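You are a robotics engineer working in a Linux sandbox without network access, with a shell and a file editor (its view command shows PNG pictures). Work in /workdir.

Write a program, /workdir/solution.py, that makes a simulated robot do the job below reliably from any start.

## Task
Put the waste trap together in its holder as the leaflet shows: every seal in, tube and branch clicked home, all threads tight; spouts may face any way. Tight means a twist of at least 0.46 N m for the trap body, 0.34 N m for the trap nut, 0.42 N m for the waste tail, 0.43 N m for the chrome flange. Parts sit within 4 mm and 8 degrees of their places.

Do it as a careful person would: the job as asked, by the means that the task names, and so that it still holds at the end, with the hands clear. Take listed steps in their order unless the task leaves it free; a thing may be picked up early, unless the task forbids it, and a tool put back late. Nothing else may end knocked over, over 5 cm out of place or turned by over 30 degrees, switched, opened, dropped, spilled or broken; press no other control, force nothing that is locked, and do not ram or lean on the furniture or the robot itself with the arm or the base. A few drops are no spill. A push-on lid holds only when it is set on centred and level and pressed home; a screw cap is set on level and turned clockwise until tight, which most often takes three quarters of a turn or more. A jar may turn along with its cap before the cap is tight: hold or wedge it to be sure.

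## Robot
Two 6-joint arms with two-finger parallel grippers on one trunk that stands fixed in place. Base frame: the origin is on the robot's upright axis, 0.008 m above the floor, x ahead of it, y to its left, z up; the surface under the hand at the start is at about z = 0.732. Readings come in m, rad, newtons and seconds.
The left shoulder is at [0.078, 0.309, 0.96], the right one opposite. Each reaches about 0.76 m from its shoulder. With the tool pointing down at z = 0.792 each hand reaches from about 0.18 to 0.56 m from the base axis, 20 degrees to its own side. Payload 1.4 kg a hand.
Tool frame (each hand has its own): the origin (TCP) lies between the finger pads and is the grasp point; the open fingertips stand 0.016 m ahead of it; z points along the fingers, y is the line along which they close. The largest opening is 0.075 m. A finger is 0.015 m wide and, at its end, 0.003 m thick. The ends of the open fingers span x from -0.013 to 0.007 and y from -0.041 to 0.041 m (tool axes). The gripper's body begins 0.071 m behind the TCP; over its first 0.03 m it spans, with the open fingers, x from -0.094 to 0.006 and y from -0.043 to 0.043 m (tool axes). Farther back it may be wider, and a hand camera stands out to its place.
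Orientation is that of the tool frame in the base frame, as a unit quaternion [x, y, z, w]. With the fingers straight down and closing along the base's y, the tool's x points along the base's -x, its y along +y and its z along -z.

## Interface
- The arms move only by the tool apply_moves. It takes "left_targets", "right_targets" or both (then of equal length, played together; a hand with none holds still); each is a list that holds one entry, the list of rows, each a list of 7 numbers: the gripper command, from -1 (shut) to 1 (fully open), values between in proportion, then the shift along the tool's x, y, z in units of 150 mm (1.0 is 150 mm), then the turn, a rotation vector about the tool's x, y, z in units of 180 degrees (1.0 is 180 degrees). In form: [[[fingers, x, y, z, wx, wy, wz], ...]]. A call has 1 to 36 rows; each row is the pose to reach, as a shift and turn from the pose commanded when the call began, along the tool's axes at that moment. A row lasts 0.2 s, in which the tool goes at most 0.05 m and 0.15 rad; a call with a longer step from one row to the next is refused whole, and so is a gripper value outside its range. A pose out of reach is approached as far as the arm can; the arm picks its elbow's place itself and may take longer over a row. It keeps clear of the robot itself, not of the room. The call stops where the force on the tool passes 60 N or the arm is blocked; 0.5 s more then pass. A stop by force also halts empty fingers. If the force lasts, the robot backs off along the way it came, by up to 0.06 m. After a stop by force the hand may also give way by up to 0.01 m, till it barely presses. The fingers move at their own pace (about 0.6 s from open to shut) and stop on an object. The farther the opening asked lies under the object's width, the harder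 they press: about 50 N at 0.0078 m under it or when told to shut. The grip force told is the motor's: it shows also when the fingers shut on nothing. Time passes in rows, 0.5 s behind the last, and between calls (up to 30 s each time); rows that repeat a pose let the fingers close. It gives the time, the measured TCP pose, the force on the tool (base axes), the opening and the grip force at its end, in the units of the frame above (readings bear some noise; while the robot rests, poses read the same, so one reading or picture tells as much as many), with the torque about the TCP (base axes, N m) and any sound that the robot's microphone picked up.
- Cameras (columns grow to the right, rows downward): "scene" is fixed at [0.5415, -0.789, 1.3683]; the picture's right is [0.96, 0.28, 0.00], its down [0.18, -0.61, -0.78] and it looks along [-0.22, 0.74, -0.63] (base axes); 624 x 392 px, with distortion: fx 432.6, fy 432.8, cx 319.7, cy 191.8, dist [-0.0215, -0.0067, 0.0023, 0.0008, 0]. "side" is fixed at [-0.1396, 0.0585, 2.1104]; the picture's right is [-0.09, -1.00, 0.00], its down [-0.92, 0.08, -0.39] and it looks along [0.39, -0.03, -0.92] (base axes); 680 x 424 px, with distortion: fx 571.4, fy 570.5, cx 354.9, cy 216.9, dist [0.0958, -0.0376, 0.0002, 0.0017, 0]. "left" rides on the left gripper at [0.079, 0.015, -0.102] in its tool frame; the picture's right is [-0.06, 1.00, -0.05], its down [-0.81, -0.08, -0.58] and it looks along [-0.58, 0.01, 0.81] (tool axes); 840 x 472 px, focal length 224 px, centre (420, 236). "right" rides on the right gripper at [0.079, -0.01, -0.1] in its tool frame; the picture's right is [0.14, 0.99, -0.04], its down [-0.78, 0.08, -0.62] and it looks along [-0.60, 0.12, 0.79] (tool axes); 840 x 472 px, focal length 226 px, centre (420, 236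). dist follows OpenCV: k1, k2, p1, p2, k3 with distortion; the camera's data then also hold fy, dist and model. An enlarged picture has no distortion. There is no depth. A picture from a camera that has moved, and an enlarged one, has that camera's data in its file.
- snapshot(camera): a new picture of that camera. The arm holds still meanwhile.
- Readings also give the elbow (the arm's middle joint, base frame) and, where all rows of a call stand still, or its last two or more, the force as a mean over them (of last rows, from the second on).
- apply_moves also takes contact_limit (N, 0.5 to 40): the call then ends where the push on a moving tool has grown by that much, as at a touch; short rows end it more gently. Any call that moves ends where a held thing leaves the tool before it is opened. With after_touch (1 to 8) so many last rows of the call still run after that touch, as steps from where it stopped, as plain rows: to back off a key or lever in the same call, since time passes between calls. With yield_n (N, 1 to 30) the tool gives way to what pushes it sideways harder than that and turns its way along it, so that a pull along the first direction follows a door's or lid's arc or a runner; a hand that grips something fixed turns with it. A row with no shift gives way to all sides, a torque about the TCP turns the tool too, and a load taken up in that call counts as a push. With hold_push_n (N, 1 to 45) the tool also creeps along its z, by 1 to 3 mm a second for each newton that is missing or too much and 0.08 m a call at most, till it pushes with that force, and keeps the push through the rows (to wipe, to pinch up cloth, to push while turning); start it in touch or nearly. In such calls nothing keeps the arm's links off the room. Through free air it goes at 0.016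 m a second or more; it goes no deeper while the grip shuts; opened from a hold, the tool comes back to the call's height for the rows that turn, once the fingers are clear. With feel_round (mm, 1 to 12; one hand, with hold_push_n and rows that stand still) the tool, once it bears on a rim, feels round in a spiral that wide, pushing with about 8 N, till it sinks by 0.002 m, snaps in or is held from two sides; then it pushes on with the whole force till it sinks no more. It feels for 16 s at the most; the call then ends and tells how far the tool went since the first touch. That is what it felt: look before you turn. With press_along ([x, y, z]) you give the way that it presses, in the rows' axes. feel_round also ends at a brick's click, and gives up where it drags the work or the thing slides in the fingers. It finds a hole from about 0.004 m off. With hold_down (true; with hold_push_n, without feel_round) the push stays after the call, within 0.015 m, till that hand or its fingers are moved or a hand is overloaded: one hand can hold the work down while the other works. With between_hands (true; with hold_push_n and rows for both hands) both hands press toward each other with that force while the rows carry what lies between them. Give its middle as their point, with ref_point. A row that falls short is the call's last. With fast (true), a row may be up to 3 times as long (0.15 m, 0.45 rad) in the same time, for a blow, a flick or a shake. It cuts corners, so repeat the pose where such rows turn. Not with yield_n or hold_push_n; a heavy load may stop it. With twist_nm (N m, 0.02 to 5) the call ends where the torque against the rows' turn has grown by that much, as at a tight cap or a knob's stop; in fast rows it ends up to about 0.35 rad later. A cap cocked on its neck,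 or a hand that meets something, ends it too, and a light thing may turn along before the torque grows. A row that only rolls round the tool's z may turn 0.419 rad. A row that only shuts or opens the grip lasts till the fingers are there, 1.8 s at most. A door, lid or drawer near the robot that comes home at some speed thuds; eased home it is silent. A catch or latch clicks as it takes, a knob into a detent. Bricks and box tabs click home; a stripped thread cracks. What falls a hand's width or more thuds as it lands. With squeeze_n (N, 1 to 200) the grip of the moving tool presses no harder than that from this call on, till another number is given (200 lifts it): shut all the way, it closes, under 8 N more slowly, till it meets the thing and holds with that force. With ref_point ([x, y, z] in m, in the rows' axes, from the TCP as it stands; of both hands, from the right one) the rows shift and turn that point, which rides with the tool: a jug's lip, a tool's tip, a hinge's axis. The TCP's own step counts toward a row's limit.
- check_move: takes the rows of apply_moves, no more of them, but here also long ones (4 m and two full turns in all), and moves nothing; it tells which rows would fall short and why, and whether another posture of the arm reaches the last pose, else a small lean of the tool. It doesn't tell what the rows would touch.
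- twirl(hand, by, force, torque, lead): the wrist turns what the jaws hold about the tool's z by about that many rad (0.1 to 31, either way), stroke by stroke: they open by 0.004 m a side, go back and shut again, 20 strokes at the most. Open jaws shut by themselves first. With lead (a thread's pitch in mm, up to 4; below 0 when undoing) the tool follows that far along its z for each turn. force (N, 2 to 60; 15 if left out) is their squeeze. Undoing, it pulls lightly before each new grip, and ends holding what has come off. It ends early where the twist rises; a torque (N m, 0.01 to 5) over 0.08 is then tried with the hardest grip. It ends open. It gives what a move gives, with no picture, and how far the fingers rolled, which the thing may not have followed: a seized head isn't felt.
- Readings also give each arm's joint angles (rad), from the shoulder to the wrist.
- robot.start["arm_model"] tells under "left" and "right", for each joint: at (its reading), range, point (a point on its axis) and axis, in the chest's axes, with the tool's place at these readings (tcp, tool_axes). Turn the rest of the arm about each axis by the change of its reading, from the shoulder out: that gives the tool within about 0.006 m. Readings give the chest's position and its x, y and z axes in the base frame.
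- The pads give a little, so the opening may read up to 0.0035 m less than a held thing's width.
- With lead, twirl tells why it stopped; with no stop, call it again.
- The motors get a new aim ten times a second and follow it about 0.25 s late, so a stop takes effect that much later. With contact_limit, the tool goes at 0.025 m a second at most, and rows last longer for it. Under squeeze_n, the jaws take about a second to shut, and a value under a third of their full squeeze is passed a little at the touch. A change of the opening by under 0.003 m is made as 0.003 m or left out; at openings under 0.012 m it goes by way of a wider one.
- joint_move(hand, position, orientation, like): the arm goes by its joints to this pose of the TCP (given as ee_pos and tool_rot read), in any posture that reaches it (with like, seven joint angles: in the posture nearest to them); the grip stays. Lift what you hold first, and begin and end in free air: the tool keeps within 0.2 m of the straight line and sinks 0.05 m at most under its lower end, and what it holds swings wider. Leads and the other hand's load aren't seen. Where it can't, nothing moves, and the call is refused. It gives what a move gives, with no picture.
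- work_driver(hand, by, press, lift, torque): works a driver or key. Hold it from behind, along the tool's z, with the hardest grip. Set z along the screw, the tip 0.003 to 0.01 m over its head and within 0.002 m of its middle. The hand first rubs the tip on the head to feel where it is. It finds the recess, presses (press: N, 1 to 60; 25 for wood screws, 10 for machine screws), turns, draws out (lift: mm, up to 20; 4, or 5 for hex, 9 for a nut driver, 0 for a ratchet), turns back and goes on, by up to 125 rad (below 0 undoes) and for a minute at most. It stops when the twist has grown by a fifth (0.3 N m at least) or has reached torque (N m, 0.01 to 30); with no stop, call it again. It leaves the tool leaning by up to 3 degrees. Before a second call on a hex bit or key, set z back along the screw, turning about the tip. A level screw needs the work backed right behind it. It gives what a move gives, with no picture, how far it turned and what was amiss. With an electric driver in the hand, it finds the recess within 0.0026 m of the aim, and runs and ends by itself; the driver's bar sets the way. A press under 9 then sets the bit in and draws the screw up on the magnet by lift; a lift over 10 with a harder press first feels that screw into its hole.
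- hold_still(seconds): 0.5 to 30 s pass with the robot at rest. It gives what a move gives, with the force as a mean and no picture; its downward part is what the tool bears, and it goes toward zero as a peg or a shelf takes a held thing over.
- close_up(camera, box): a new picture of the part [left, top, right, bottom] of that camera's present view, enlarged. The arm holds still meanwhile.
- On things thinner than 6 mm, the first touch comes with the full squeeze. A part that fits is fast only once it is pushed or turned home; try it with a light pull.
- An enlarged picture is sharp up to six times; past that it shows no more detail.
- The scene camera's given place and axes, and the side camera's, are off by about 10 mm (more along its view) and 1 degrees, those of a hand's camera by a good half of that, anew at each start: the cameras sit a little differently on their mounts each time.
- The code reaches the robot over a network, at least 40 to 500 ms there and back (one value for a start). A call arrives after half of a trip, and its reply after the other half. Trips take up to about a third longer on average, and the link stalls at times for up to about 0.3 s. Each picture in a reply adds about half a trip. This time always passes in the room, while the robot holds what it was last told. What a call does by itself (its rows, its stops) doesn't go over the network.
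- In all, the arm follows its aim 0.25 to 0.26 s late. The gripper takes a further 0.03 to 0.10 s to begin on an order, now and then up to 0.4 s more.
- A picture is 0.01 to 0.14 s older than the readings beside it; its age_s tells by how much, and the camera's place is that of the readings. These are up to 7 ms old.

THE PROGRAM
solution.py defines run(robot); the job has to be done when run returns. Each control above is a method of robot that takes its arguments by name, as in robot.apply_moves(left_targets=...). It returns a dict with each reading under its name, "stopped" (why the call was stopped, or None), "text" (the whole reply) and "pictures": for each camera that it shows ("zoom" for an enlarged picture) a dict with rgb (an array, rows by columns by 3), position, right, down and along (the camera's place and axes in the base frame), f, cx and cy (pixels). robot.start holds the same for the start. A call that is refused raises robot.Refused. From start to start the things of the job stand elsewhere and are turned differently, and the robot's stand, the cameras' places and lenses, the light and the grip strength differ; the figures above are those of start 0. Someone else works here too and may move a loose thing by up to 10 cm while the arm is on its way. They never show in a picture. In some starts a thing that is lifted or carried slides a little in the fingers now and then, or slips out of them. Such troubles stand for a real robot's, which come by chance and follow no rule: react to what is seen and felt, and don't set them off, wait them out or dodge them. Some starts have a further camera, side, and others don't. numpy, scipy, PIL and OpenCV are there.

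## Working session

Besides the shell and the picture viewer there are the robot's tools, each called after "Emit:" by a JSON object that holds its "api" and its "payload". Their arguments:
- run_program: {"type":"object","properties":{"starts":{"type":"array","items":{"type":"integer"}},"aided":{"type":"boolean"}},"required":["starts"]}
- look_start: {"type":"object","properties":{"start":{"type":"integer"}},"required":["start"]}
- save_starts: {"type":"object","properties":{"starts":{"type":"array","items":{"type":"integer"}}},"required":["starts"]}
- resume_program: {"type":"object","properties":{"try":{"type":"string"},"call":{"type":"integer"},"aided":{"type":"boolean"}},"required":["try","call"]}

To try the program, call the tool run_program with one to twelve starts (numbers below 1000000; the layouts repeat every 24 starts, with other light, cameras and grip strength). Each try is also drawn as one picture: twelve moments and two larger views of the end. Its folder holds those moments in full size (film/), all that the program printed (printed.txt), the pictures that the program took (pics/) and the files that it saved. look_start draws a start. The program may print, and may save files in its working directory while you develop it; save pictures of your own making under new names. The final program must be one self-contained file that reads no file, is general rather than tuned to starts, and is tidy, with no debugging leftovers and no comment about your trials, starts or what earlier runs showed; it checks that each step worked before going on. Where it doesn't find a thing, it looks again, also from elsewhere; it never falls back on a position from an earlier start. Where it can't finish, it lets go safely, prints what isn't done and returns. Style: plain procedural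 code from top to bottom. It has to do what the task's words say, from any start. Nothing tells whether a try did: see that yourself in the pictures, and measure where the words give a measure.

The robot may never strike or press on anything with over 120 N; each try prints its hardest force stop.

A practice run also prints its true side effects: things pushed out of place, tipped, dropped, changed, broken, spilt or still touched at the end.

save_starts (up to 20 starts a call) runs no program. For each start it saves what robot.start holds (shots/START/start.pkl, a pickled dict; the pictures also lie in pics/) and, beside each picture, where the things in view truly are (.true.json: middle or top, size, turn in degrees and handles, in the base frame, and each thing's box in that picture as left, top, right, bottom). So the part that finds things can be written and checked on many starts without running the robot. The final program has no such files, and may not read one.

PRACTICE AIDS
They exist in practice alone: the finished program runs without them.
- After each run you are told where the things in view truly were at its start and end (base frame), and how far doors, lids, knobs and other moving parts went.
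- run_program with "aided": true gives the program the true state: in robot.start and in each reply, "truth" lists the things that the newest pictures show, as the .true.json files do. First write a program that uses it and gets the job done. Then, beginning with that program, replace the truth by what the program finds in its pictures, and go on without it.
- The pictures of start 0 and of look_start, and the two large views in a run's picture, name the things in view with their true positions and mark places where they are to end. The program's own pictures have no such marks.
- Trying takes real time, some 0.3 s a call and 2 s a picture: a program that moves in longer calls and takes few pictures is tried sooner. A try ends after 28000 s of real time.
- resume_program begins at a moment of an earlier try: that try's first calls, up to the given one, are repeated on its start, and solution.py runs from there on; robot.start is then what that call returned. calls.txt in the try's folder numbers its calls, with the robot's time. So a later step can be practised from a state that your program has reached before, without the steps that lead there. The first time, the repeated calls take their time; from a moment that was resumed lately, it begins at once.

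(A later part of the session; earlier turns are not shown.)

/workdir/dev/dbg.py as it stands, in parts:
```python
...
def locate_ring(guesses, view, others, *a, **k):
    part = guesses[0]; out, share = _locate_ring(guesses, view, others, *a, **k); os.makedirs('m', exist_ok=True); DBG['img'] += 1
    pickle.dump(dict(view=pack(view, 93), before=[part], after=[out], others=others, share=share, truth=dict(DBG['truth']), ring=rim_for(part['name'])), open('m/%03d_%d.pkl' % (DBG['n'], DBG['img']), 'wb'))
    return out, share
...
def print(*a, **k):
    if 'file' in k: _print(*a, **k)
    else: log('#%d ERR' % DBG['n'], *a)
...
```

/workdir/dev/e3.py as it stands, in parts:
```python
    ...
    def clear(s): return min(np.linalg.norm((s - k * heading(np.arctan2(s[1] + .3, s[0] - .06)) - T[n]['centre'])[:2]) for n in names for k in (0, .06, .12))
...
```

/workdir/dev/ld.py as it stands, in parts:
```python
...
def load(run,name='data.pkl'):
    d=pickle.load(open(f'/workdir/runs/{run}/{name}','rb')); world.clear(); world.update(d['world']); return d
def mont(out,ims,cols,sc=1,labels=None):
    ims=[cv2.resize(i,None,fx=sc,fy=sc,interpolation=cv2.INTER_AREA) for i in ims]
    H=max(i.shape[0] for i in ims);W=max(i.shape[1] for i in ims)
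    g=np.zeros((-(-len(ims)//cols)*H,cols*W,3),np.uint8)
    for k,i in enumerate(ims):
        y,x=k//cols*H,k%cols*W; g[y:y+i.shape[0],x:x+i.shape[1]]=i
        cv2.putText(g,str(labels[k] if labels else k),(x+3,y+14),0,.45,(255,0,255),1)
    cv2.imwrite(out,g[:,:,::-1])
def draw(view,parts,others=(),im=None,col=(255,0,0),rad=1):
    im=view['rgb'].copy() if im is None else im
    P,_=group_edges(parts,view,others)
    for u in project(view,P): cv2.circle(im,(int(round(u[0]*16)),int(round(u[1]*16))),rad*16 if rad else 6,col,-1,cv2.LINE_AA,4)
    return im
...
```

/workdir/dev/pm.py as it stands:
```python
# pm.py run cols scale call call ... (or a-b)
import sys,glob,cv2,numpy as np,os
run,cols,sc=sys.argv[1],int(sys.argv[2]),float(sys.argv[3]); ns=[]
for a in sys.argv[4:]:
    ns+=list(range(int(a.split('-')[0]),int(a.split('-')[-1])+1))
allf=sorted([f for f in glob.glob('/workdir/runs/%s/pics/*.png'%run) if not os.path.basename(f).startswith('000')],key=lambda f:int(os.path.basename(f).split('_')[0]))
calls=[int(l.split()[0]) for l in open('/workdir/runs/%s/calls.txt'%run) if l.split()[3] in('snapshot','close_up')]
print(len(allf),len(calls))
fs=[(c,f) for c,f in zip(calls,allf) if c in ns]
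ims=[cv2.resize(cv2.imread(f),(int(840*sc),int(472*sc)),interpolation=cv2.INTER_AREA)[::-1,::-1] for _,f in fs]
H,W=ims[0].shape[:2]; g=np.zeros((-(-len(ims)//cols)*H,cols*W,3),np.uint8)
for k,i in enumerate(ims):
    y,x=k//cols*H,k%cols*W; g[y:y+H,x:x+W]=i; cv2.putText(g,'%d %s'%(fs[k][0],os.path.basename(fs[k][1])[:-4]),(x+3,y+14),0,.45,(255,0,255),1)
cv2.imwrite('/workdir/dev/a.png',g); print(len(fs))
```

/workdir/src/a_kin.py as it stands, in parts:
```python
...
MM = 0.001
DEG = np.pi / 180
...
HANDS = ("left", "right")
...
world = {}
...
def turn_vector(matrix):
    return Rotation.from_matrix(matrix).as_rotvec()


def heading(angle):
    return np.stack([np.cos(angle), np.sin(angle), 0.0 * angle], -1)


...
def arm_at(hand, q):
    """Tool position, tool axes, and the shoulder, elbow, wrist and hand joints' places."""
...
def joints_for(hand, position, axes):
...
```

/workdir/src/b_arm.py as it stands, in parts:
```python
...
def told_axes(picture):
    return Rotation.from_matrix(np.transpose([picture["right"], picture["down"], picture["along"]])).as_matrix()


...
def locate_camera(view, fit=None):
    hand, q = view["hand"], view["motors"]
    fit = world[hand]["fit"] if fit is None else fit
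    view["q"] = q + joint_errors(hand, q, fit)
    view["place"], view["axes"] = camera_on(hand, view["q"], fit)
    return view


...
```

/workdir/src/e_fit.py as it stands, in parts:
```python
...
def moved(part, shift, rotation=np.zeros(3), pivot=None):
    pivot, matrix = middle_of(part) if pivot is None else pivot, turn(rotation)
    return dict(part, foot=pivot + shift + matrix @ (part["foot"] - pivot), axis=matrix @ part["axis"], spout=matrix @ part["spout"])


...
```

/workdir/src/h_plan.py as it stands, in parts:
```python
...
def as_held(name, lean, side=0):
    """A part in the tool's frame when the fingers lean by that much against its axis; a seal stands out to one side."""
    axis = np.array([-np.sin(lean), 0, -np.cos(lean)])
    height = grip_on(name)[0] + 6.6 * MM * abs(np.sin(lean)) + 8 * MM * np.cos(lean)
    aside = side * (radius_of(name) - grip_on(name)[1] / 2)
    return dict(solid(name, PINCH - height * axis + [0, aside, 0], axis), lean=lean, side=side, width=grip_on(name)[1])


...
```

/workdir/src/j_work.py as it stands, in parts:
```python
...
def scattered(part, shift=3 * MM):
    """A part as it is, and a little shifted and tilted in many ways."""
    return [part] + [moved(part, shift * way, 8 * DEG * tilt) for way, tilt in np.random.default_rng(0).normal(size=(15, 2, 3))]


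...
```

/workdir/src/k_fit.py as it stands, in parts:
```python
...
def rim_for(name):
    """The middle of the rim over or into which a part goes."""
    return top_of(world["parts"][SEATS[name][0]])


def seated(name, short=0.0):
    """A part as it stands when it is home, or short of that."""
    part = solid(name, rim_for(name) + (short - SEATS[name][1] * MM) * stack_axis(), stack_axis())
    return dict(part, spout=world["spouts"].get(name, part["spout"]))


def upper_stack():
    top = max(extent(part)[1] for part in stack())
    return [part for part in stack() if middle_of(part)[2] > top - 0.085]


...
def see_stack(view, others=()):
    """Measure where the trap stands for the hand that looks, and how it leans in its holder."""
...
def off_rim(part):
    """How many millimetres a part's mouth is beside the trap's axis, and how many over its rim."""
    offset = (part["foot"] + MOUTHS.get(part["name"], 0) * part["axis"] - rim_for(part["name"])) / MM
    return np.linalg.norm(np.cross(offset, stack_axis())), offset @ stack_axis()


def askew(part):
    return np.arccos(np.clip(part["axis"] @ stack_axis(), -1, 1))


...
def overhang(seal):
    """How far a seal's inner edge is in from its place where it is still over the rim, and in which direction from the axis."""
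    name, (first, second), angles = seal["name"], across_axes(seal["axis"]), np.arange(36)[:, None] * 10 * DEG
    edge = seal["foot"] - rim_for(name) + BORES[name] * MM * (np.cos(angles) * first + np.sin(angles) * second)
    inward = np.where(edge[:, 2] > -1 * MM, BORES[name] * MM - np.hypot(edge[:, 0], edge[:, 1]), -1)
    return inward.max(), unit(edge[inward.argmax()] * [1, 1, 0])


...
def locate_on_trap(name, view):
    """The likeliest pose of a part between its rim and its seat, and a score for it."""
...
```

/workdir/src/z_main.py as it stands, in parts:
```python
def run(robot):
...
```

View /workdir/dev/a.png

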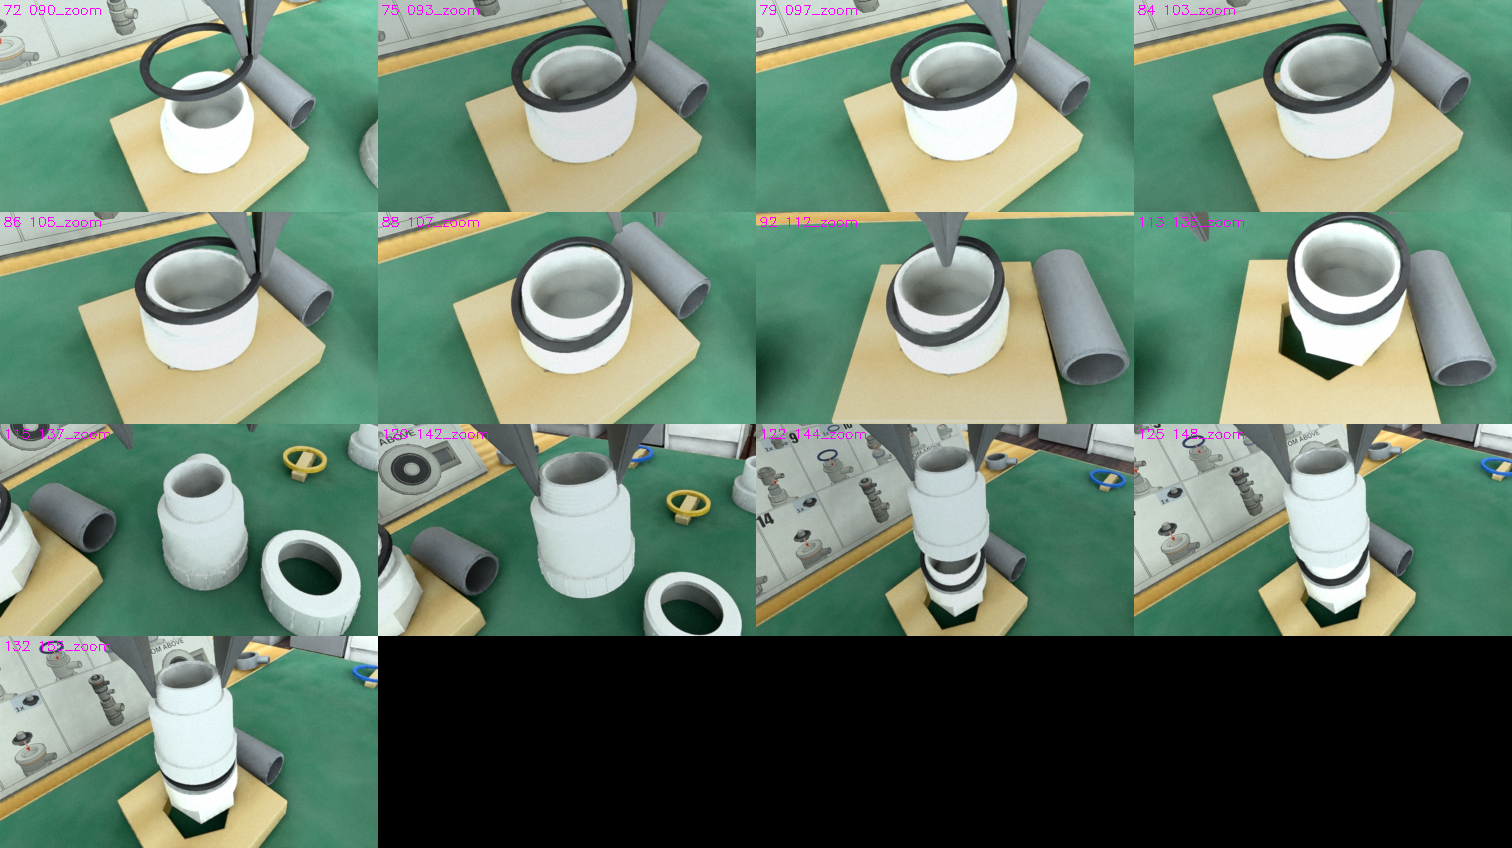

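```bash
cd /workdir; cat dev/u33.py; awk '$4=="close_up"{printf "%s ",$1}' runs/060_start215/calls.txt | cut -c1-900; python3 dev/pm.py 060_start215 5 0.36 185-330
```

```text
exec(open('/workdir/dev/ld.py').read())
import json,types
run,s=sys.argv[1],sys.argv[1].split('start')[1]
start=pickle.load(open('/workdir/shots/%s/start.pkl'%s,'rb'))
wake(types.SimpleNamespace(start=start))
allf=sorted([f for f in glob.glob('/workdir/runs/%s/pics/*.png'%run) if not os.path.basename(f).startswith('000')],key=lambda f:int(os.path.basename(f).split('_')[0]))
def view(f,hand,gap=.05):
    p=json.load(open(f[:-3]+'json')); place,frame=world[hand]['mount']; axes=told_axes(p)@frame.T
    return locate_camera(dict(hand=hand,rgb=cv2.imread(f)[:,:,::-1].copy(),f=p['f'],gap=gap,centre=np.array([p['cx'],p['cy']])-.5,motors=joints_for(hand,p['position']-axes@place,axes)))
views=[]
for f in allf:
    k=f[:-4].split('_')[-1]
    if k!='zoom': hand=k; views.append(view(f,hand))
    else: print(hand,calibrate_mount(view(f,hand)))
    if len(views)==28: break
for h in HANDS: balance_colours(h,views)
calibrate([locate_camera(v) for v in views]); calibrate(views); find_board(views); find_parts(views)
print({n:np.round(p['foot'],3).tolist() for n,p in world['parts'].items()})
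pickle.dump((0,{k:v for k,v in world.items() if k not in('robot','reply','filled','within')}),open('/workdir/dev/w%s.pkl'%s,'wb'))
5 27 66 73 75 79 81 83 85 87 92 94 98 107 113 127 172 173 175 176 178 183 185 193 198 200 203 207 215 226 232 234 237 242 247 249 251 253 255 260 262 264 267 272 283 286 289 299 302 304 311 318 321 327 329 331 339 345 351 353 363 365 367 375 381 387 389 399 401 403 411 417 420 430 432 434 442 448 451 456 458 460 468 474 477 482 484 486 494 496 506 508 510 512 516 526 533 535 
126 126
33
```

View /workdir/dev/a.png

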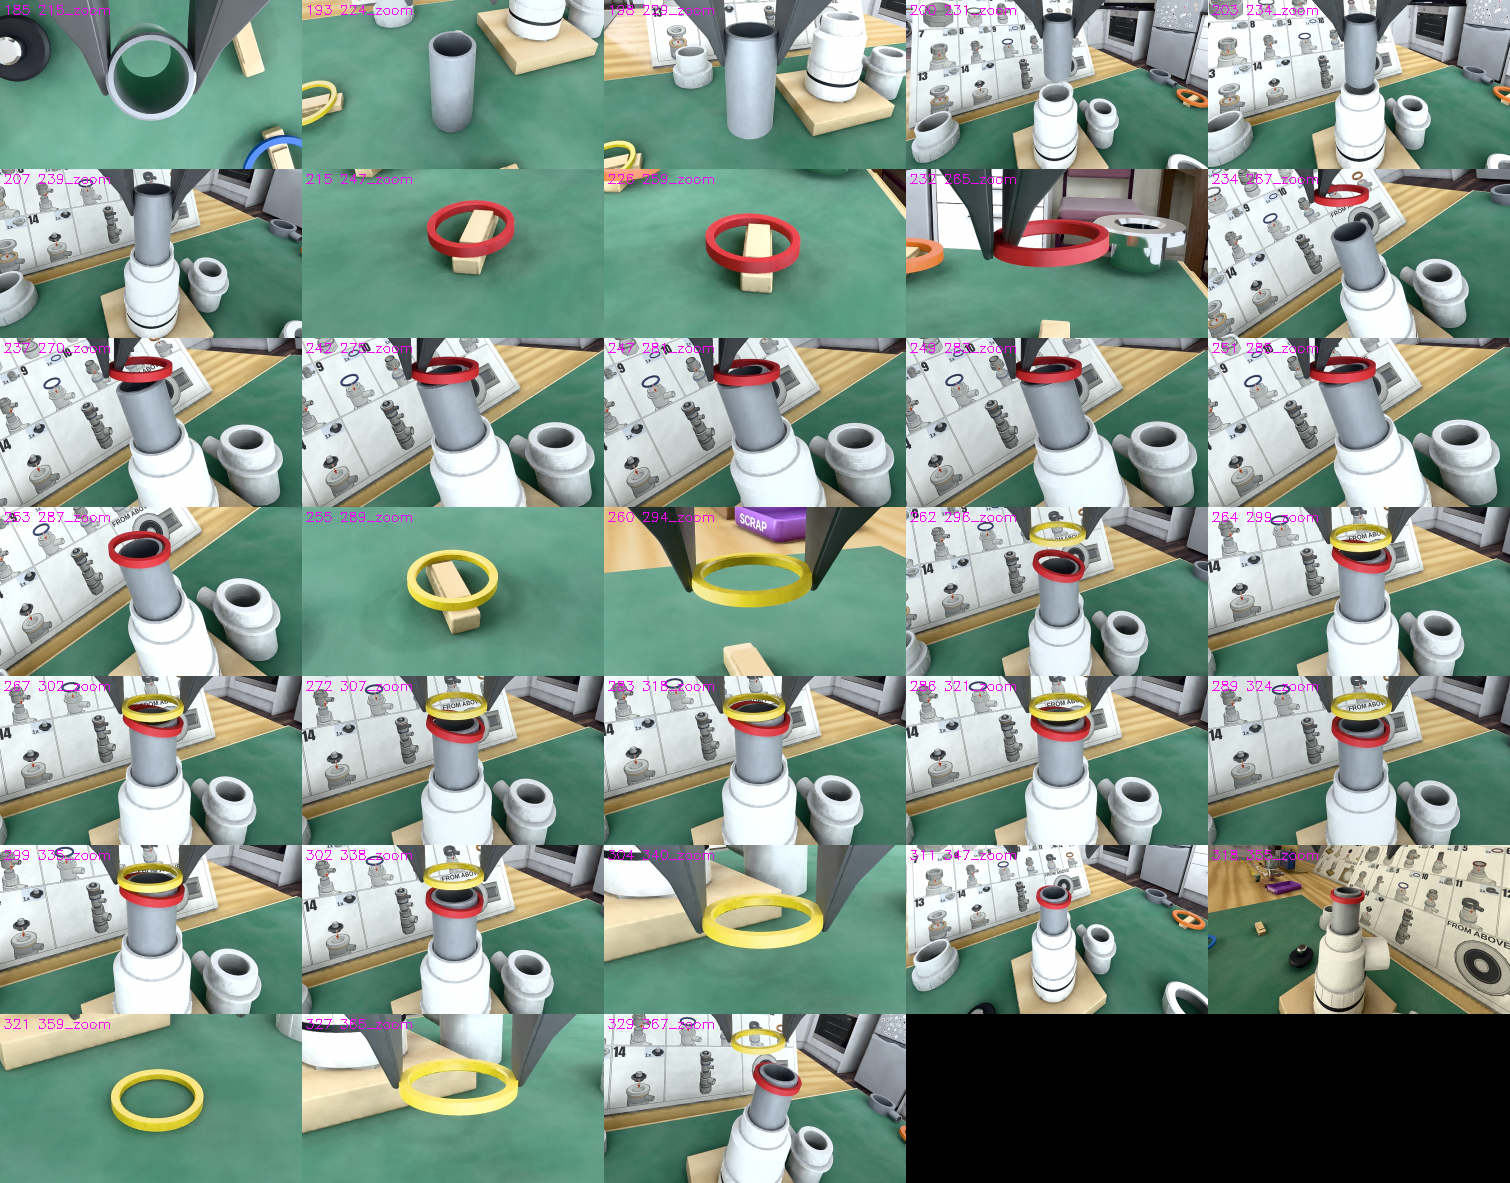

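Emit:
{"api": "save_starts", "payload": {"starts": [212,215]}}

```text
shots/212: start.pkl, pics/000_scene.true.json, pics/000_right.true.json, pics/000_left.true.json, pics/000_side.true.json
shots/215: start.pkl, pics/000_scene.true.json, pics/000_right.true.json, pics/000_left.true.json, pics/000_side.true.json
```

```bash
cd /workdir; cat dev/ld.py; (python3 dev/u33.py 060_start212 > /tmp/a212 2>&1 &) ; python3 dev/u33.py 060_start215; sleep 5; cat /tmp/a212; cat src/e_fit.py
```

```text
import glob,pickle,sys,os
for _f in sorted(glob.glob('/workdir/src/[a-y]_*.py')): exec(compile(open(_f).read(),_f,'exec'))
np.set_printoptions(precision=3,suppress=True,linewidth=200)
def load(run,name='data.pkl'):
    d=pickle.load(open(f'/workdir/runs/{run}/{name}','rb')); world.clear(); world.update(d['world']); return d
def mont(out,ims,cols,sc=1,labels=None):
    ims=[cv2.resize(i,None,fx=sc,fy=sc,interpolation=cv2.INTER_AREA) for i in ims]
    H=max(i.shape[0] for i in ims);W=max(i.shape[1] for i in ims)
    g=np.zeros((-(-len(ims)//cols)*H,cols*W,3),np.uint8)
    for k,i in enumerate(ims):
        y,x=k//cols*H,k%cols*W; g[y:y+i.shape[0],x:x+i.shape[1]]=i
        cv2.putText(g,str(labels[k] if labels else k),(x+3,y+14),0,.45,(255,0,255),1)
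    cv2.imwrite(out,g[:,:,::-1])
def draw(view,parts,others=(),im=None,col=(255,0,0),rad=1):
    im=view['rgb'].copy() if im is None else im
    P,_=group_edges(parts,view,others)
    for u in project(view,P): cv2.circle(im,(int(round(u[0]*16)),int(round(u[1]*16))),rad*16 if rad else 6,col,-1,cv2.LINE_AA,4)
    return im
def tsolid(t):
    c=np.array([*t['centre'][:2],t['foot_top_z'][0]])
    if t['name'] in('trap body','hose branch','overflow collar'): c=c-heading(t['yaw']*DEG)*(t['size'][0]-t['size'][1])/2
    return solid(t['name'],c)
def unpack(v):
    if v['rgb'].ndim<3: v['rgb']=cv2.imdecode(v['rgb'],1)
    return v
sys.path.insert(0,'/workdir/dev'); import truth as TR, time
def survey_data(s):
    d=load(f'008_start{s}'); f=pickle.load(open(f'/workdir/runs/008_start{s}/fit.pkl','rb'))
    for h in HANDS: world[h]['fit']=f[h]
    T=TR.truth(s); T.update(d['truth'])
    return [locate_camera(unpack(v)) for v in d['views']],T
def rigid(A,B,scale=False):
    a,b=A.mean(0),B.mean(0); U,S,Vt=np.linalg.svd((B-b).T@(A-a)); D=np.eye(len(a)); D[-1,-1]=np.linalg.det(U@Vt); R=U@D@Vt
    k=(S*np.diag(D)).sum()/((A-a)**2).sum() if scale else 1
    return k*R,b-k*R@a
def top_map(views,parts,area=None):
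    area=world['board']['area'] if area is None else area; z=board_height()+.014
    w=view_weights(views,area,z)**2; w/=w.sum(0)+1e-6; im=np.uint8(sum(a[...,None]*from_above(v,v['rgb'],area,z) for v,a in zip(views,w)))
    u=lambda p:tuple(int(x) for x in np.round((p[:2]-area[0])/CELL)[::-1])
    for p in parts:
        if abs(p['axis'][2])>.7: cv2.circle(im,u(p['foot']),int(radius_of(p['name'])/CELL)+2,(255,0,255),1)
        else: cv2.line(im,u(p['foot']),u(p['foot']+p['axis']*height_of(p['name'])),(255,0,0),2)
        if p['spout'].any(): cv2.line(im,u(p['foot']),u(p['foot']+.05*p['spout']),(255,0,0),2)
        if 'bar' in p: cv2.line(im,u(p['foot']-.035*p['bar']),u(p['foot']+.035*p['bar']),(255,0,0),1)
        cv2.putText(im,p['name'].split()[0 if p['name'] in RINGS else -1][:4]+'%.0f'%(100*p.get('score',0)),u(middle_of(p)+[.045,-.035,0]),0,.5,(255,255,0),1)
    return im
def found(s):
    world.clear(); world.update(pickle.load(open(f'/workdir/runs/008_start{s}/world.pkl','rb')))
    world['bars']=[p for p in world['parts'].values() if p['name'] in RINGS]
    for h in HANDS: world[h]['load']=None

def rays(view, pixels):
    flat = (np.asarray(pixels, float) - view["centre"]) / view["f"]
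    return unit(np.concatenate([flat, np.ones_like(flat[..., :1])], -1)) @ view["axes"].T


left True
right True
{'blue washer': [0.451, 0.277, 0.751], 'yellow slip ring': [0.544, 0.271, 0.749], 'waste tail': [0.664, 0.181, 0.741], 'chrome flange': [0.338, -0.296, 0.741], 'trap cup': [0.554, 0.04, 0.741], 'trap nut': [0.434, -0.071, 0.743], 'hose branch': [0.541, -0.036, 0.741], 'red pipe seal': [0.403, -0.17, 0.747], 'orange sink seal': [0.487, -0.275, 0.747], 'trap body': [0.391, 0.001, 0.743], 'black cup seal': [0.434, 0.18, 0.747], 'overflow collar': [0.569, -0.32, 0.739], 'basin stopper': [0.562, 0.135, 0.739], 'dip tube': [0.371, 0.375, 0.761]}


def section(name):
    return np.array(SECTIONS[name], float) * MM


def height_of(name):
    return section(name)[:, 1].max()


def radius_of(name):
    return section(name)[:, 0].max()


def solid(name, foot, axis=UP):
    return dict(name=name, foot=np.array(foot, float), axis=np.array(axis, float), spout=np.zeros(3))


def middle_of(part):
    return part["foot"] + part["axis"] * height_of(part["name"]) / 2


def top_of(part):
    return part["foot"] + part["axis"] * height_of(part["name"])


def extent(part):
    """The heights of a part's lowest and highest points."""
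    radii, heights = section(part["name"]).T
    levels, spreads = part["foot"][2] + heights * part["axis"][2], radii * np.hypot(*part["axis"][:2])
    return (levels - spreads).min(), (levels + spreads).max()


def is_lying(part):
    return abs(part["axis"][2]) < 0.7


def turned_over(part):
    return dict(part, foot=top_of(part), axis=-part["axis"])


def across_axes(axis):
    first = unit(np.cross(axis, [0.6, 0.8, 0.0] if abs(axis[2]) > 0.5 else UP))
    return first, np.cross(axis, first)


def box_around(part, margin):
    first, second = across_axes(part["axis"])
    angles = np.arange(8)[:, None] * np.pi / 4
    rim = (radius_of(part["name"]) + margin) * (np.cos(angles) * first + np.sin(angles) * second)
    return part["foot"] + np.r_[rim - margin * part["axis"], rim + (height_of(part["name"]) + margin) * part["axis"]]


def cylinders_of(part):
    """Cylinders (foot, axis, radius, length) that enclose a part and its spout."""
    shapes = [(part["foot"], part["axis"], radius_of(part["name"]), height_of(part["name"]))]
    if part["spout"].any():
        height, radius, reach = SPOUTS[part["name"]]
        shapes.append((part["foot"] + height * part["axis"] + 0.02 * part["spout"], part["spout"], radius, reach - 0.02))
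    return shapes


def cylinder_distance(points, foot, axis, radius, length):
    offset = points - foot
    along = offset @ axis
    out = np.sqrt(np.maximum(np.einsum("...i,...i", offset, offset) - along ** 2, 0)) - radius
    beyond = np.abs(along - length / 2) - length / 2
    return np.hypot(np.maximum(out, 0), np.maximum(beyond, 0)) + np.minimum(np.maximum(out, beyond), 0)


# ---------------------------------------------------------------- fitting a part's edges to a picture

def inside_part(part, points):
    filled = world.setdefault("filled", {})
    if part["name"] not in filled:
        corners = np.int32(np.round(section(part["name"]) / (0.1 * MM)))
        filled[part["name"]] = cv2.erode(cv2.fillPoly(np.zeros((800, 400), np.uint8), [corners + 2], 1), np.ones((5, 5))) > 0
    offset = points - part["foot"]
    height = offset @ part["axis"]
    radius = np.sqrt(np.maximum((offset ** 2).sum(-1) - height ** 2, 0))
    return filled[part["name"]][np.clip(height * 1e4 + 2.5, 0, 799).astype(int), np.clip(radius * 1e4 + 2.5, 5, 399).astype(int)]


def behind_hand(view, points):
    position, axes, _ = arm_at(view["hand"], view["q"])
    start = (points - position) @ axes
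    way = (view["place"] - position) @ axes - start
    half = view["gap"] / 2
    pieces = [[(0, -side, 0, -half), (0, side, 0.35, half + 0.009), (1, 0, 0, 0.008), (0, 0, 1, 0.017), (-1, 0, 1, 0.019)]
              for side in (-1, 1)]
    pieces.append([(0, 0, 1, -0.055), (1, 0, 0, 0.014), (0, 1, 0, 0.07), (0, -1, 0, 0.07), (-1, 0, 0, 0.1)])
    hidden = np.zeros(len(points), bool)
    for planes in map(np.array, pieces):
        slope = way @ planes[:, :3].T
        meet = (planes[:, 3] - start @ planes[:, :3].T) / np.where(np.abs(slope) < 1e-9, 1e-9, slope)
        hidden |= np.where(slope < 0, meet, 0).max(1) < np.where(slope >= 0, meet, 1).min(1)
    return hidden


def in_picture(view, points, border=3):
    pixels = project(view, points)
    return ((pixels > border) & (pixels < np.array(view["rgb"].shape[1::-1]) - 1 - border)).all(-1)


def visible_edges(part, view, others=(), spacing=1.5 * MM):
    """Points on the part's rims and flanks that the view can show, and the edges' directions there."""
    corners, axis = section(part["name"]), part["axis"]
    eye = view["place"] - part["foot"]
    toward = unit(eye - (eye @ axis) * axis)
    sideways, points, directions = np.cross(axis, toward), [], []
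    for (radius, height), (next_radius, next_height) in zip(corners, np.roll(corners, -1, axis=0)):
        if radius > 0:
            angles = np.linspace(0, 2 * np.pi, int(2 * np.pi * radius / spacing), endpoint=False)[:, None]
            points.append(height * axis + radius * (np.cos(angles) * toward + np.sin(angles) * sideways))
            directions.append(np.cos(angles) * sideways - np.sin(angles) * toward)
        if radius == next_radius > 0 and next_height - height > 2.5 * MM and eye @ toward > 1.5 * radius:
            heights = np.arange(height + spacing / 4, next_height, spacing / 2)[:, None]
            cos = radius / (eye @ toward)
            for side in (-1, 1):
                points.append(heights * axis + radius * (cos * toward + side * np.sqrt(1 - cos ** 2) * sideways))
                directions.append(axis + 0 * heights)
    points, directions = part["foot"] + np.concatenate(points), np.concatenate(directions)
    keep = in_picture(view, points) & ~behind_hand(view, points)
    points, directions = points[keep], directions[keep]
    lengths = np.r_[np.arange(0.5, 12, 0.7), np.arange(12, 90, 1.5)][:, None, None] * MM
    sight = points + lengths * unit(view["place"] - points)
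    keep = ~np.any([inside_part(thing, sight).any(0) for thing in (part, *others)], axis=0)
    return points[keep], directions[keep]


def edge_normals(view, points, directions):
    along = unit(project(view, points + 0.1 * MM * directions) - project(view, points))
    return along[..., ::-1] * [1, -1]


def edge_tensor(rgb, blur):
    """Products of the colour gradients, (xx, xy, yy) per pixel, in units of the picture's grain."""
    smooth = cv2.GaussianBlur(np.float32(rgb), (0, 0), blur)
    dx, dy = cv2.Scharr(smooth, -1, 1, 0) / 32, cv2.Scharr(smooth, -1, 0, 1) / 32
    tensor = np.stack([(dx * dx).sum(-1), (dx * dy).sum(-1), (dy * dy).sum(-1)], -1)
    return tensor / np.float32(4 * np.median(tensor[::3, ::3, 0] + tensor[::3, ::3, 2]) + 2.0)


def edge_strength(tensor, normals):
    x, y = normals[..., 0], normals[..., 1]
    across = tensor[..., 0] * x * x + 2 * tensor[..., 1] * x * y + tensor[..., 2] * y * y
    along = tensor[..., 0] + tensor[..., 2] - across
    return np.maximum(np.sqrt(np.maximum(across, 0)) - 1.5 * np.sqrt(np.maximum(along, 0)), 0)


def nearest_edges(view, pixels, normals, reach):
    """For each point, how many pixels along its normal the likeliest edge lies, and how clear that is."""
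    if "tensor" not in view:
        view["tensor"] = edge_tensor(view["rgb"], 0.9)
    steps = np.arange(-np.ceil(reach) - 1, np.ceil(reach) + 1.5, 0.5)
    spots = np.float32(pixels[:, None] + steps[:, None] * normals[:, None])
    strength = edge_strength(cv2.remap(view["tensor"], spots, None, cv2.INTER_LINEAR), normals[:, None])
    before, here, after = strength[:, :-2], strength[:, 1:-1], strength[:, 2:]
    clear = np.where((here >= before) & (here > after), here / (here + 2), 0)
    rows, best = np.arange(len(pixels)), (clear * np.exp(-0.7 * (steps[1:-1] / reach) ** 2)).argmax(1)
    before, here, after = before[rows, best], here[rows, best], after[rows, best]
    return steps[1:-1][best] + 0.25 * np.clip((after - before) / np.maximum(2 * here - before - after, 1e-6), -1, 1), clear[rows, best]


def pixels_per_metre(view, point):
    return view["f"] / ((point - view["place"]) @ view["axes"][:, 2])


def moved(part, shift, rotation=np.zeros(3), pivot=None):
    pivot, matrix = middle_of(part) if pivot is None else pivot, turn(rotation)
    return dict(part, foot=pivot + shift + matrix @ (part["foot"] - pivot), axis=matrix @ part["axis"], spout=matrix @ part["spout"])


def edge_maps(view, shrink):
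    """For twelve directions, how much clearer than its surroundings an edge is at each pixel of the shrunk picture."""
    small = cv2.resize(view["rgb"], None, fx=shrink, fy=shrink, interpolation=cv2.INTER_AREA)
    tensor, maps = edge_tensor(small, 0.8), []
    for angle in np.arange(12) * np.pi / 12:
        strength = edge_strength(tensor, np.float32([np.cos(angle), np.sin(angle)]))
        strength = strength / (strength + 2)
        maps.append(cv2.GaussianBlur(strength, (0, 0), 0.8) - cv2.GaussianBlur(strength, (0, 0), 5))
    return maps


def direction_bins(view, points, directions):
    normals = edge_normals(view, points, directions)
    return np.round(np.arctan2(normals[..., 1], normals[..., 0]) * 12 / np.pi).astype(int) % 12


def rough_shift(view, points, directions, sideways, depth):
    """The shift of some edges, within the limits across and along the view, that best covers the picture's edges."""
    if len(points) < 10:
        return np.zeros(3)
    centre = points.mean(0)
    shrink = min(1.0, 2000 / pixels_per_metre(view, centre))
    reach = int(sideways * shrink * pixels_per_metre(view, centre)) + 1
    maps = [np.pad(one, reach + 40) for one in edge_maps(view, shrink)]
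    last_pixel = np.array(maps[0].shape[::-1]) - 2 * reach - 1
    bins, offsets = direction_bins(view, points, directions), np.arange(-reach, reach + 1)
    likely = 1 - 0.2 * (offsets[:, None] ** 2 + offsets ** 2) / reach ** 2
    line, best = unit(centre - view["place"]), (-np.inf, np.zeros(3))
    for farther in np.linspace(-depth, depth, 2 * int(depth / (0.012 * np.linalg.norm(centre - view["place"]))) + 3):
        pixels = np.round((project(view, points + farther * line) + 0.5) * shrink - 0.5).astype(int) + 40
        total = np.zeros_like(likely)
        for (column, row), direction in zip(np.clip(pixels, 0, last_pixel), bins):
            total += maps[direction][row:row + len(offsets), column:column + len(offsets)]
        total *= likely * (1 - 0.1 * (farther / depth) ** 2)
        row, column = np.unravel_index(total.argmax(), total.shape)
        if total.max() > best[0]:
            there = centre + farther * line
            across = view["axes"][:, :2] @ offsets[[column, row]] / (shrink * pixels_per_metre(view, there))
            best = (total.max(), farther * line + across)
    return best[1]


def fit_edges(sightings, pivot, shift_spread, tilt_spread, reaches=(1.5, 1.0, 0.7, 0.5, 0.4), finder=nearest_edges):
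    """Shift and turn about the pivot that bring edges (view, points, directions) onto those in the pictures.

    The third result is the share of the edges that were found.
    """
    spread, total = np.r_[np.broadcast_to(shift_spread, 3), np.broadcast_to(tilt_spread, 3)], np.zeros(6)
    sightings = [sighting for sighting in sightings if len(sighting[1]) >= 10]
    if not sightings:
        return total[:3], total[3:], 0.0
    for reach in reaches:
        matrix, slopes, misses, weights = turn(total[3:]), [], [], []
        for view, points, directions in sightings:
            levers, scale = (points - pivot) @ matrix.T, pixels_per_metre(view, pivot)
            points = pivot + total[:3] + levers
            pixels, normals = project(view, points), edge_normals(view, points, directions @ matrix.T)
            miss, clear = finder(view, pixels, normals, max(reach * MM * scale, 1.0 + reach))
            slope = np.transpose([((project(view, points + 1e-5 * e) - pixels) * normals).sum(1) * 1e5 for e in np.eye(3)])
            blur = max(0.35 * reach * MM * scale, 0.5)
            slopes.append(np.c_[slope, np.cross(levers, slope)] / blur)
            misses.append(miss / blur)
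            weights.append(clear)
        slopes, misses, weights, step = np.concatenate(slopes), np.concatenate(misses), np.concatenate(weights), np.zeros(6)
        for _ in range(4):
            weighted = slopes * (0.3 * weights / (1 + (misses - slopes @ step) ** 2) ** 2)[:, None]
            step = np.linalg.solve(weighted.T @ slopes + np.diag(spread ** -2.0), weighted.T @ misses - total / spread ** 2)
        total += step
    return total[:3], total[3:], float(np.mean(np.minimum(2 * weights, 1) * (np.abs(misses - slopes @ step) < 1.5)))


def group_edges(parts, view, others, spacing=1.5 * MM):
    edges = [visible_edges(part, view, [p for p in (*parts, *others) if p is not part], spacing) for part in parts]
    return np.concatenate([e[0] for e in edges]), np.concatenate([e[1] for e in edges])


def refine(parts, views, others=(), shift_spread=5 * MM, tilt_spread=0.5 * DEG, **options):
    """Move a rigid group of parts onto the edges in the views. Returns it and the share of its edges that were found."""
    pivot = middle_of(parts[-1])
    sightings = [(view, *group_edges(parts, view, others)) for view in views]
    shift, rotation, share = fit_edges(sightings, pivot, shift_spread, tilt_spread, **options)
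    return [moved(part, shift, rotation, pivot) for part in parts], share


def measure(parts, view, others=(), sideways=8 * MM, depth=8 * MM, tilt_spread=0.5 * DEG):
    """Find a rigid group of parts near where it is expected in a view."""
    shift = rough_shift(view, *group_edges(parts, view, others, 2 * MM), sideways, depth)
    return refine([moved(part, shift) for part in parts], [view], others, tilt_spread=tilt_spread)
```

```bash
cd /workdir; cat /tmp/a212; cat > dev/rp.py <<'EOF'
# helpers to replay a clean run offline
exec(open('/workdir/dev/ld.py').read())
import json
def log(*a): pass
DBG=dict(n=0)
def open_run(run):
    global PICS
    world.clear(); world.update(pickle.load(open('/workdir/dev/w%s.pkl'%run.split('start')[1],'rb'))[1])
    allf=sorted([f for f in glob.glob('/workdir/runs/%s/pics/*.png'%run) if not os.path.basename(f).startswith('000')],key=lambda f:int(os.path.basename(f).split('_')[0]))
    calls=[int(l.split()[0]) for l in open('/workdir/runs/%s/calls.txt'%run) if l.split()[3] in('snapshot','close_up')]
    PICS=dict(zip(calls,allf))
def view_at(n,hand,gap=.04):
    f=PICS[n]; p=json.load(open(f[:-3]+'json')); place,frame=world[hand]['mount']; axes=told_axes(p)@frame.T
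    return locate_camera(dict(hand=hand,rgb=cv2.imread(f)[:,:,::-1].copy(),f=p['f'],gap=gap,centre=np.array([p['cx'],p['cy']])-.5,motors=joints_for(hand,p['position']-axes@place,axes)))
def pose_of(v): return arm_at(v['hand'],v['q'])[:2]
EOF
cat > dev/u34.py <<'EOF'
exec(open('/workdir/dev/rp.py').read())
open_run('060_start215')
for n in ('black cup seal','trap body','dip tube'): world['parts'][n]=seated(n); world['fitted'].append(n)
for n in (234,253,262,311,318,329):
    for h in HANDS:
        v=view_at(n,h); print(n,h,np.round(v['motors']/DEG), np.round(pose_of(v)[0]-rim_for('red pipe seal'),3), np.round(pose_of(v)[1][2,1],2))
EOF
python3 dev/u34.py
```

```text
left True
right True
{'chrome flange': [0.467, 0.26, 0.745], 'orange sink seal': [0.351, 0.341, 0.755], 'trap nut': [0.375, 0.004, 0.747], 'yellow slip ring': [0.429, -0.109, 0.755], 'red pipe seal': [0.446, 0.358, 0.755], 'hose branch': [0.539, 0.485, 0.745], 'trap cup': [0.519, 0.143, 0.745], 'waste tail': [0.38, -0.166, 0.745], 'trap body': [0.443, 0.022, 0.745], 'blue washer': [0.543, -0.181, 0.753], 'basin stopper': [0.27, 0.473, 0.749], 'black cup seal': [0.368, 0.242, 0.755], 'dip tube': [0.507, 0.062, 0.759]}
234 left [-30.  38.  71.  35.  17.  10.] [-0.001  0.014  0.045] 0.33
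234 right [ 40.  69.  14.  69. -25.  77.] [0.001 0.002 0.015] 0.33
253 left [-30.  38.  69.  36.  18.  10.] [0.003 0.016 0.056] 0.35
253 right [ 40.  68.  14.  69. -25.  77.] [0.002 0.002 0.024] 0.35
262 left [-25.  43.  59.  46.   0.   1.] [-0.003  0.     0.038] 0.02
262 right [ 40.  70.  14.  86. -28.  74.] [-0.052 -0.049 -0.005] 0.01
311 left [-25.  37.  69.  37.  -1.   1.] [-0.002  0.004  0.054] 0.0
311 right [ 42.  69.  14.  86. -34.  75.] [-0.048 -0.048  0.008] 0.01
318 left [-38.  47.  49.  68.  54. -80.] [-0.024 -0.002  0.079] -0.19
318 right [38. 38. 72. 16. -1. -2.] [-0.006 -0.002  0.054] 0.0
329 left [-18.  42.  64.  41. -16.   1.] [0.007 0.026 0.038] -0.22
329 right [ 44.  72.  14.  98. -36.  78.] [-0.09  -0.074 -0.019] -0.22
```

```bash
cd /workdir; cat > dev/u34.py <<'EOF'
exec(open('/workdir/dev/rp.py').read())
open_run('060_start215')
world['spouts']['trap body']=heading(-40*DEG)
for n in ('black cup seal','trap body','dip tube'): world['parts'][n]=seated(n); world['fitted'].append(n)
R='red pipe seal'; ims=[]; labels=[]
_m=measure
def measure(*a,**k):
    o,s=_m(*a,**k); DBG['share']=s; DBG['found']=o; return o,s
def ss(v,others=()):
    try: see_stack(v,others); return 'ok'
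    except RuntimeError: return 'FAIL'
for n in (234,253): v=view_at(n,'left',.003); print(n,ss(v),DBG['share'],rim_for(R))
p,sc=locate_on_trap(R,v); print(off_rim(p),askew(p)/DEG,overhang(p),sc); world['parts'][R]=p; world['fitted'].append(R)
for n in (262,264,267,272,283,286,289,299,302,329,331):
    v=view_at(n,'left'); pos,axes=pose_of(v); held=moved(as_held('yellow slip ring',np.arcsin(-axes[2,0])),pos,turn_vector(axes),np.zeros(3))
    y,ys=locate_ring(scattered(held),v,upper_stack()); keep=dict(world['parts'])
    world['fitted'].pop(); r0=ss(v,[y]); s0=DBG['share']; rim0=rim_for(R); p,sc=locate_on_trap(R,v); red=(np.round(off_rim(p),1),round(askew(p)/DEG)); y0=(y['foot']-rim0)/MM; world['fitted'].append(R); world['parts']=dict(keep)
    r=ss(v,[y]); print(n,r,'%.2f'%DBG['share'],np.round(rim_for(R)*1e3,1),'Y',np.round((y['foot']-rim_for(R))/MM,1),'| no seal',r0,'%.2f'%s0,np.round(rim0*1e3,1),'Y',np.round(y0,1),round(askew(y)/DEG),'red',red)
    ims.append(draw(v,[y],(),draw(v,DBG['found'],[y],rad=0),(0,0,255),0)[::-1,::-1][:330,220:640].copy()); labels.append(n)
    if n in (283,299): world['parts']=keep
mont('dev/a.png',ims,4,1,labels)
EOF
python3 dev/u34.py
```

```text
234 ok 0.7680365698476783 [0.555 0.041 0.888]
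253 ok 0.6743808311879053 [0.556 0.041 0.888]
(np.float64(0.49545160700514934), np.float64(-0.5159900758487725)) 13.723998798295794 (np.float64(0.00044884438297895443), array([-0.884,  0.467, -0.   ])) 0.8123871742701921
262 ok 0.66 [554.4  37.9 887.6] Y [-0.4  0.7 26.7] | no seal ok 0.67 [554.4  37.9 887.6] Y [-0.3  0.6 26.7] 0 red (array([ 0.4, -0.4]), 14)
264 ok 0.60 [553.6  38.2 887.8] Y [ 1.  -0.3  8.7] | no seal ok 0.66 [553.7  38.2 887.8] Y [ 1.  -0.3  8.7] 0 red (array([ 0.6, -5.2]), 14)
267 ok 0.61 [554.   38.5 887.3] Y [ 0.6 -0.5  4.6] | no seal ok 0.66 [554.   38.5 887.2] Y [ 0.5 -0.4  4.7] 0 red (array([ 0.5, -5.1]), 13)
272 ok 0.55 [554.5  38.2 883.4] Y [-1.3 -0.4 15.7] | no seal ok 0.66 [554.3  38.4 888. ] Y [-1.  -0.6 11.1] 0 red (array([ 0.6, -5. ]), 13)
283 ok 0.64 [553.9  37.8 887.2] Y [3.2 1.4 1.1] | no seal ok 0.68 [553.8  37.8 887.4] Y [3.4 1.3 0.9] 0 red (array([ 0.6, -6.9]), 9)
286 ok 0.61 [553.7  37.8 887.6] Y [0.  0.1 6.3] | no seal ok 0.69 [553.7  37.8 887.4] Y [0.1 0.1 6.4] 0 red (array([ 0.6, -6.8]), 9)
289 ok 0.61 [554.1  37.7 888.3] Y [-0.3 -0.6 11.2] | no seal ok 0.71 [554.1  37.8 888.1] Y [-0.3 -0.6 11.4] 1 red (array([ 0.6, -6.5]), 9)
299 ok 0.36 [559.9  35.6 884.4] Y [-3.8  2.2  3.2] | no seal ok 0.69 [554.3  37.9 887.2] Y [ 1.8 -0.   0.4] 0 red (array([ 0.2, -7.6]), 7)
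302 ok 0.27 [554.9  38.4 878.3] Y [-0.6  0.3 21. ] | no seal ok 0.72 [554.4  38.4 887.3] Y [-0.1  0.3 12.1] 1 red (array([ 0.4, -7.4]), 7)
329 ok 0.59 [554.9  39.7 887.9] Y [ 9.2 20.9 22.4] | no seal ok 0.73 [555.   39.6 887.7] Y [ 9.1 21.  22.7] 13 red (array([ 0.5, -7.7]), 4)
331 FAIL 0.00 [554.9  39.7 887.9] Y [-116.6   16.9 -116.6] | no seal FAIL 0.00 [554.9  39.7 887.9] Y [-116.6   16.9 -116.6] 1 red (array([  0. , -43.5]), 0)
```

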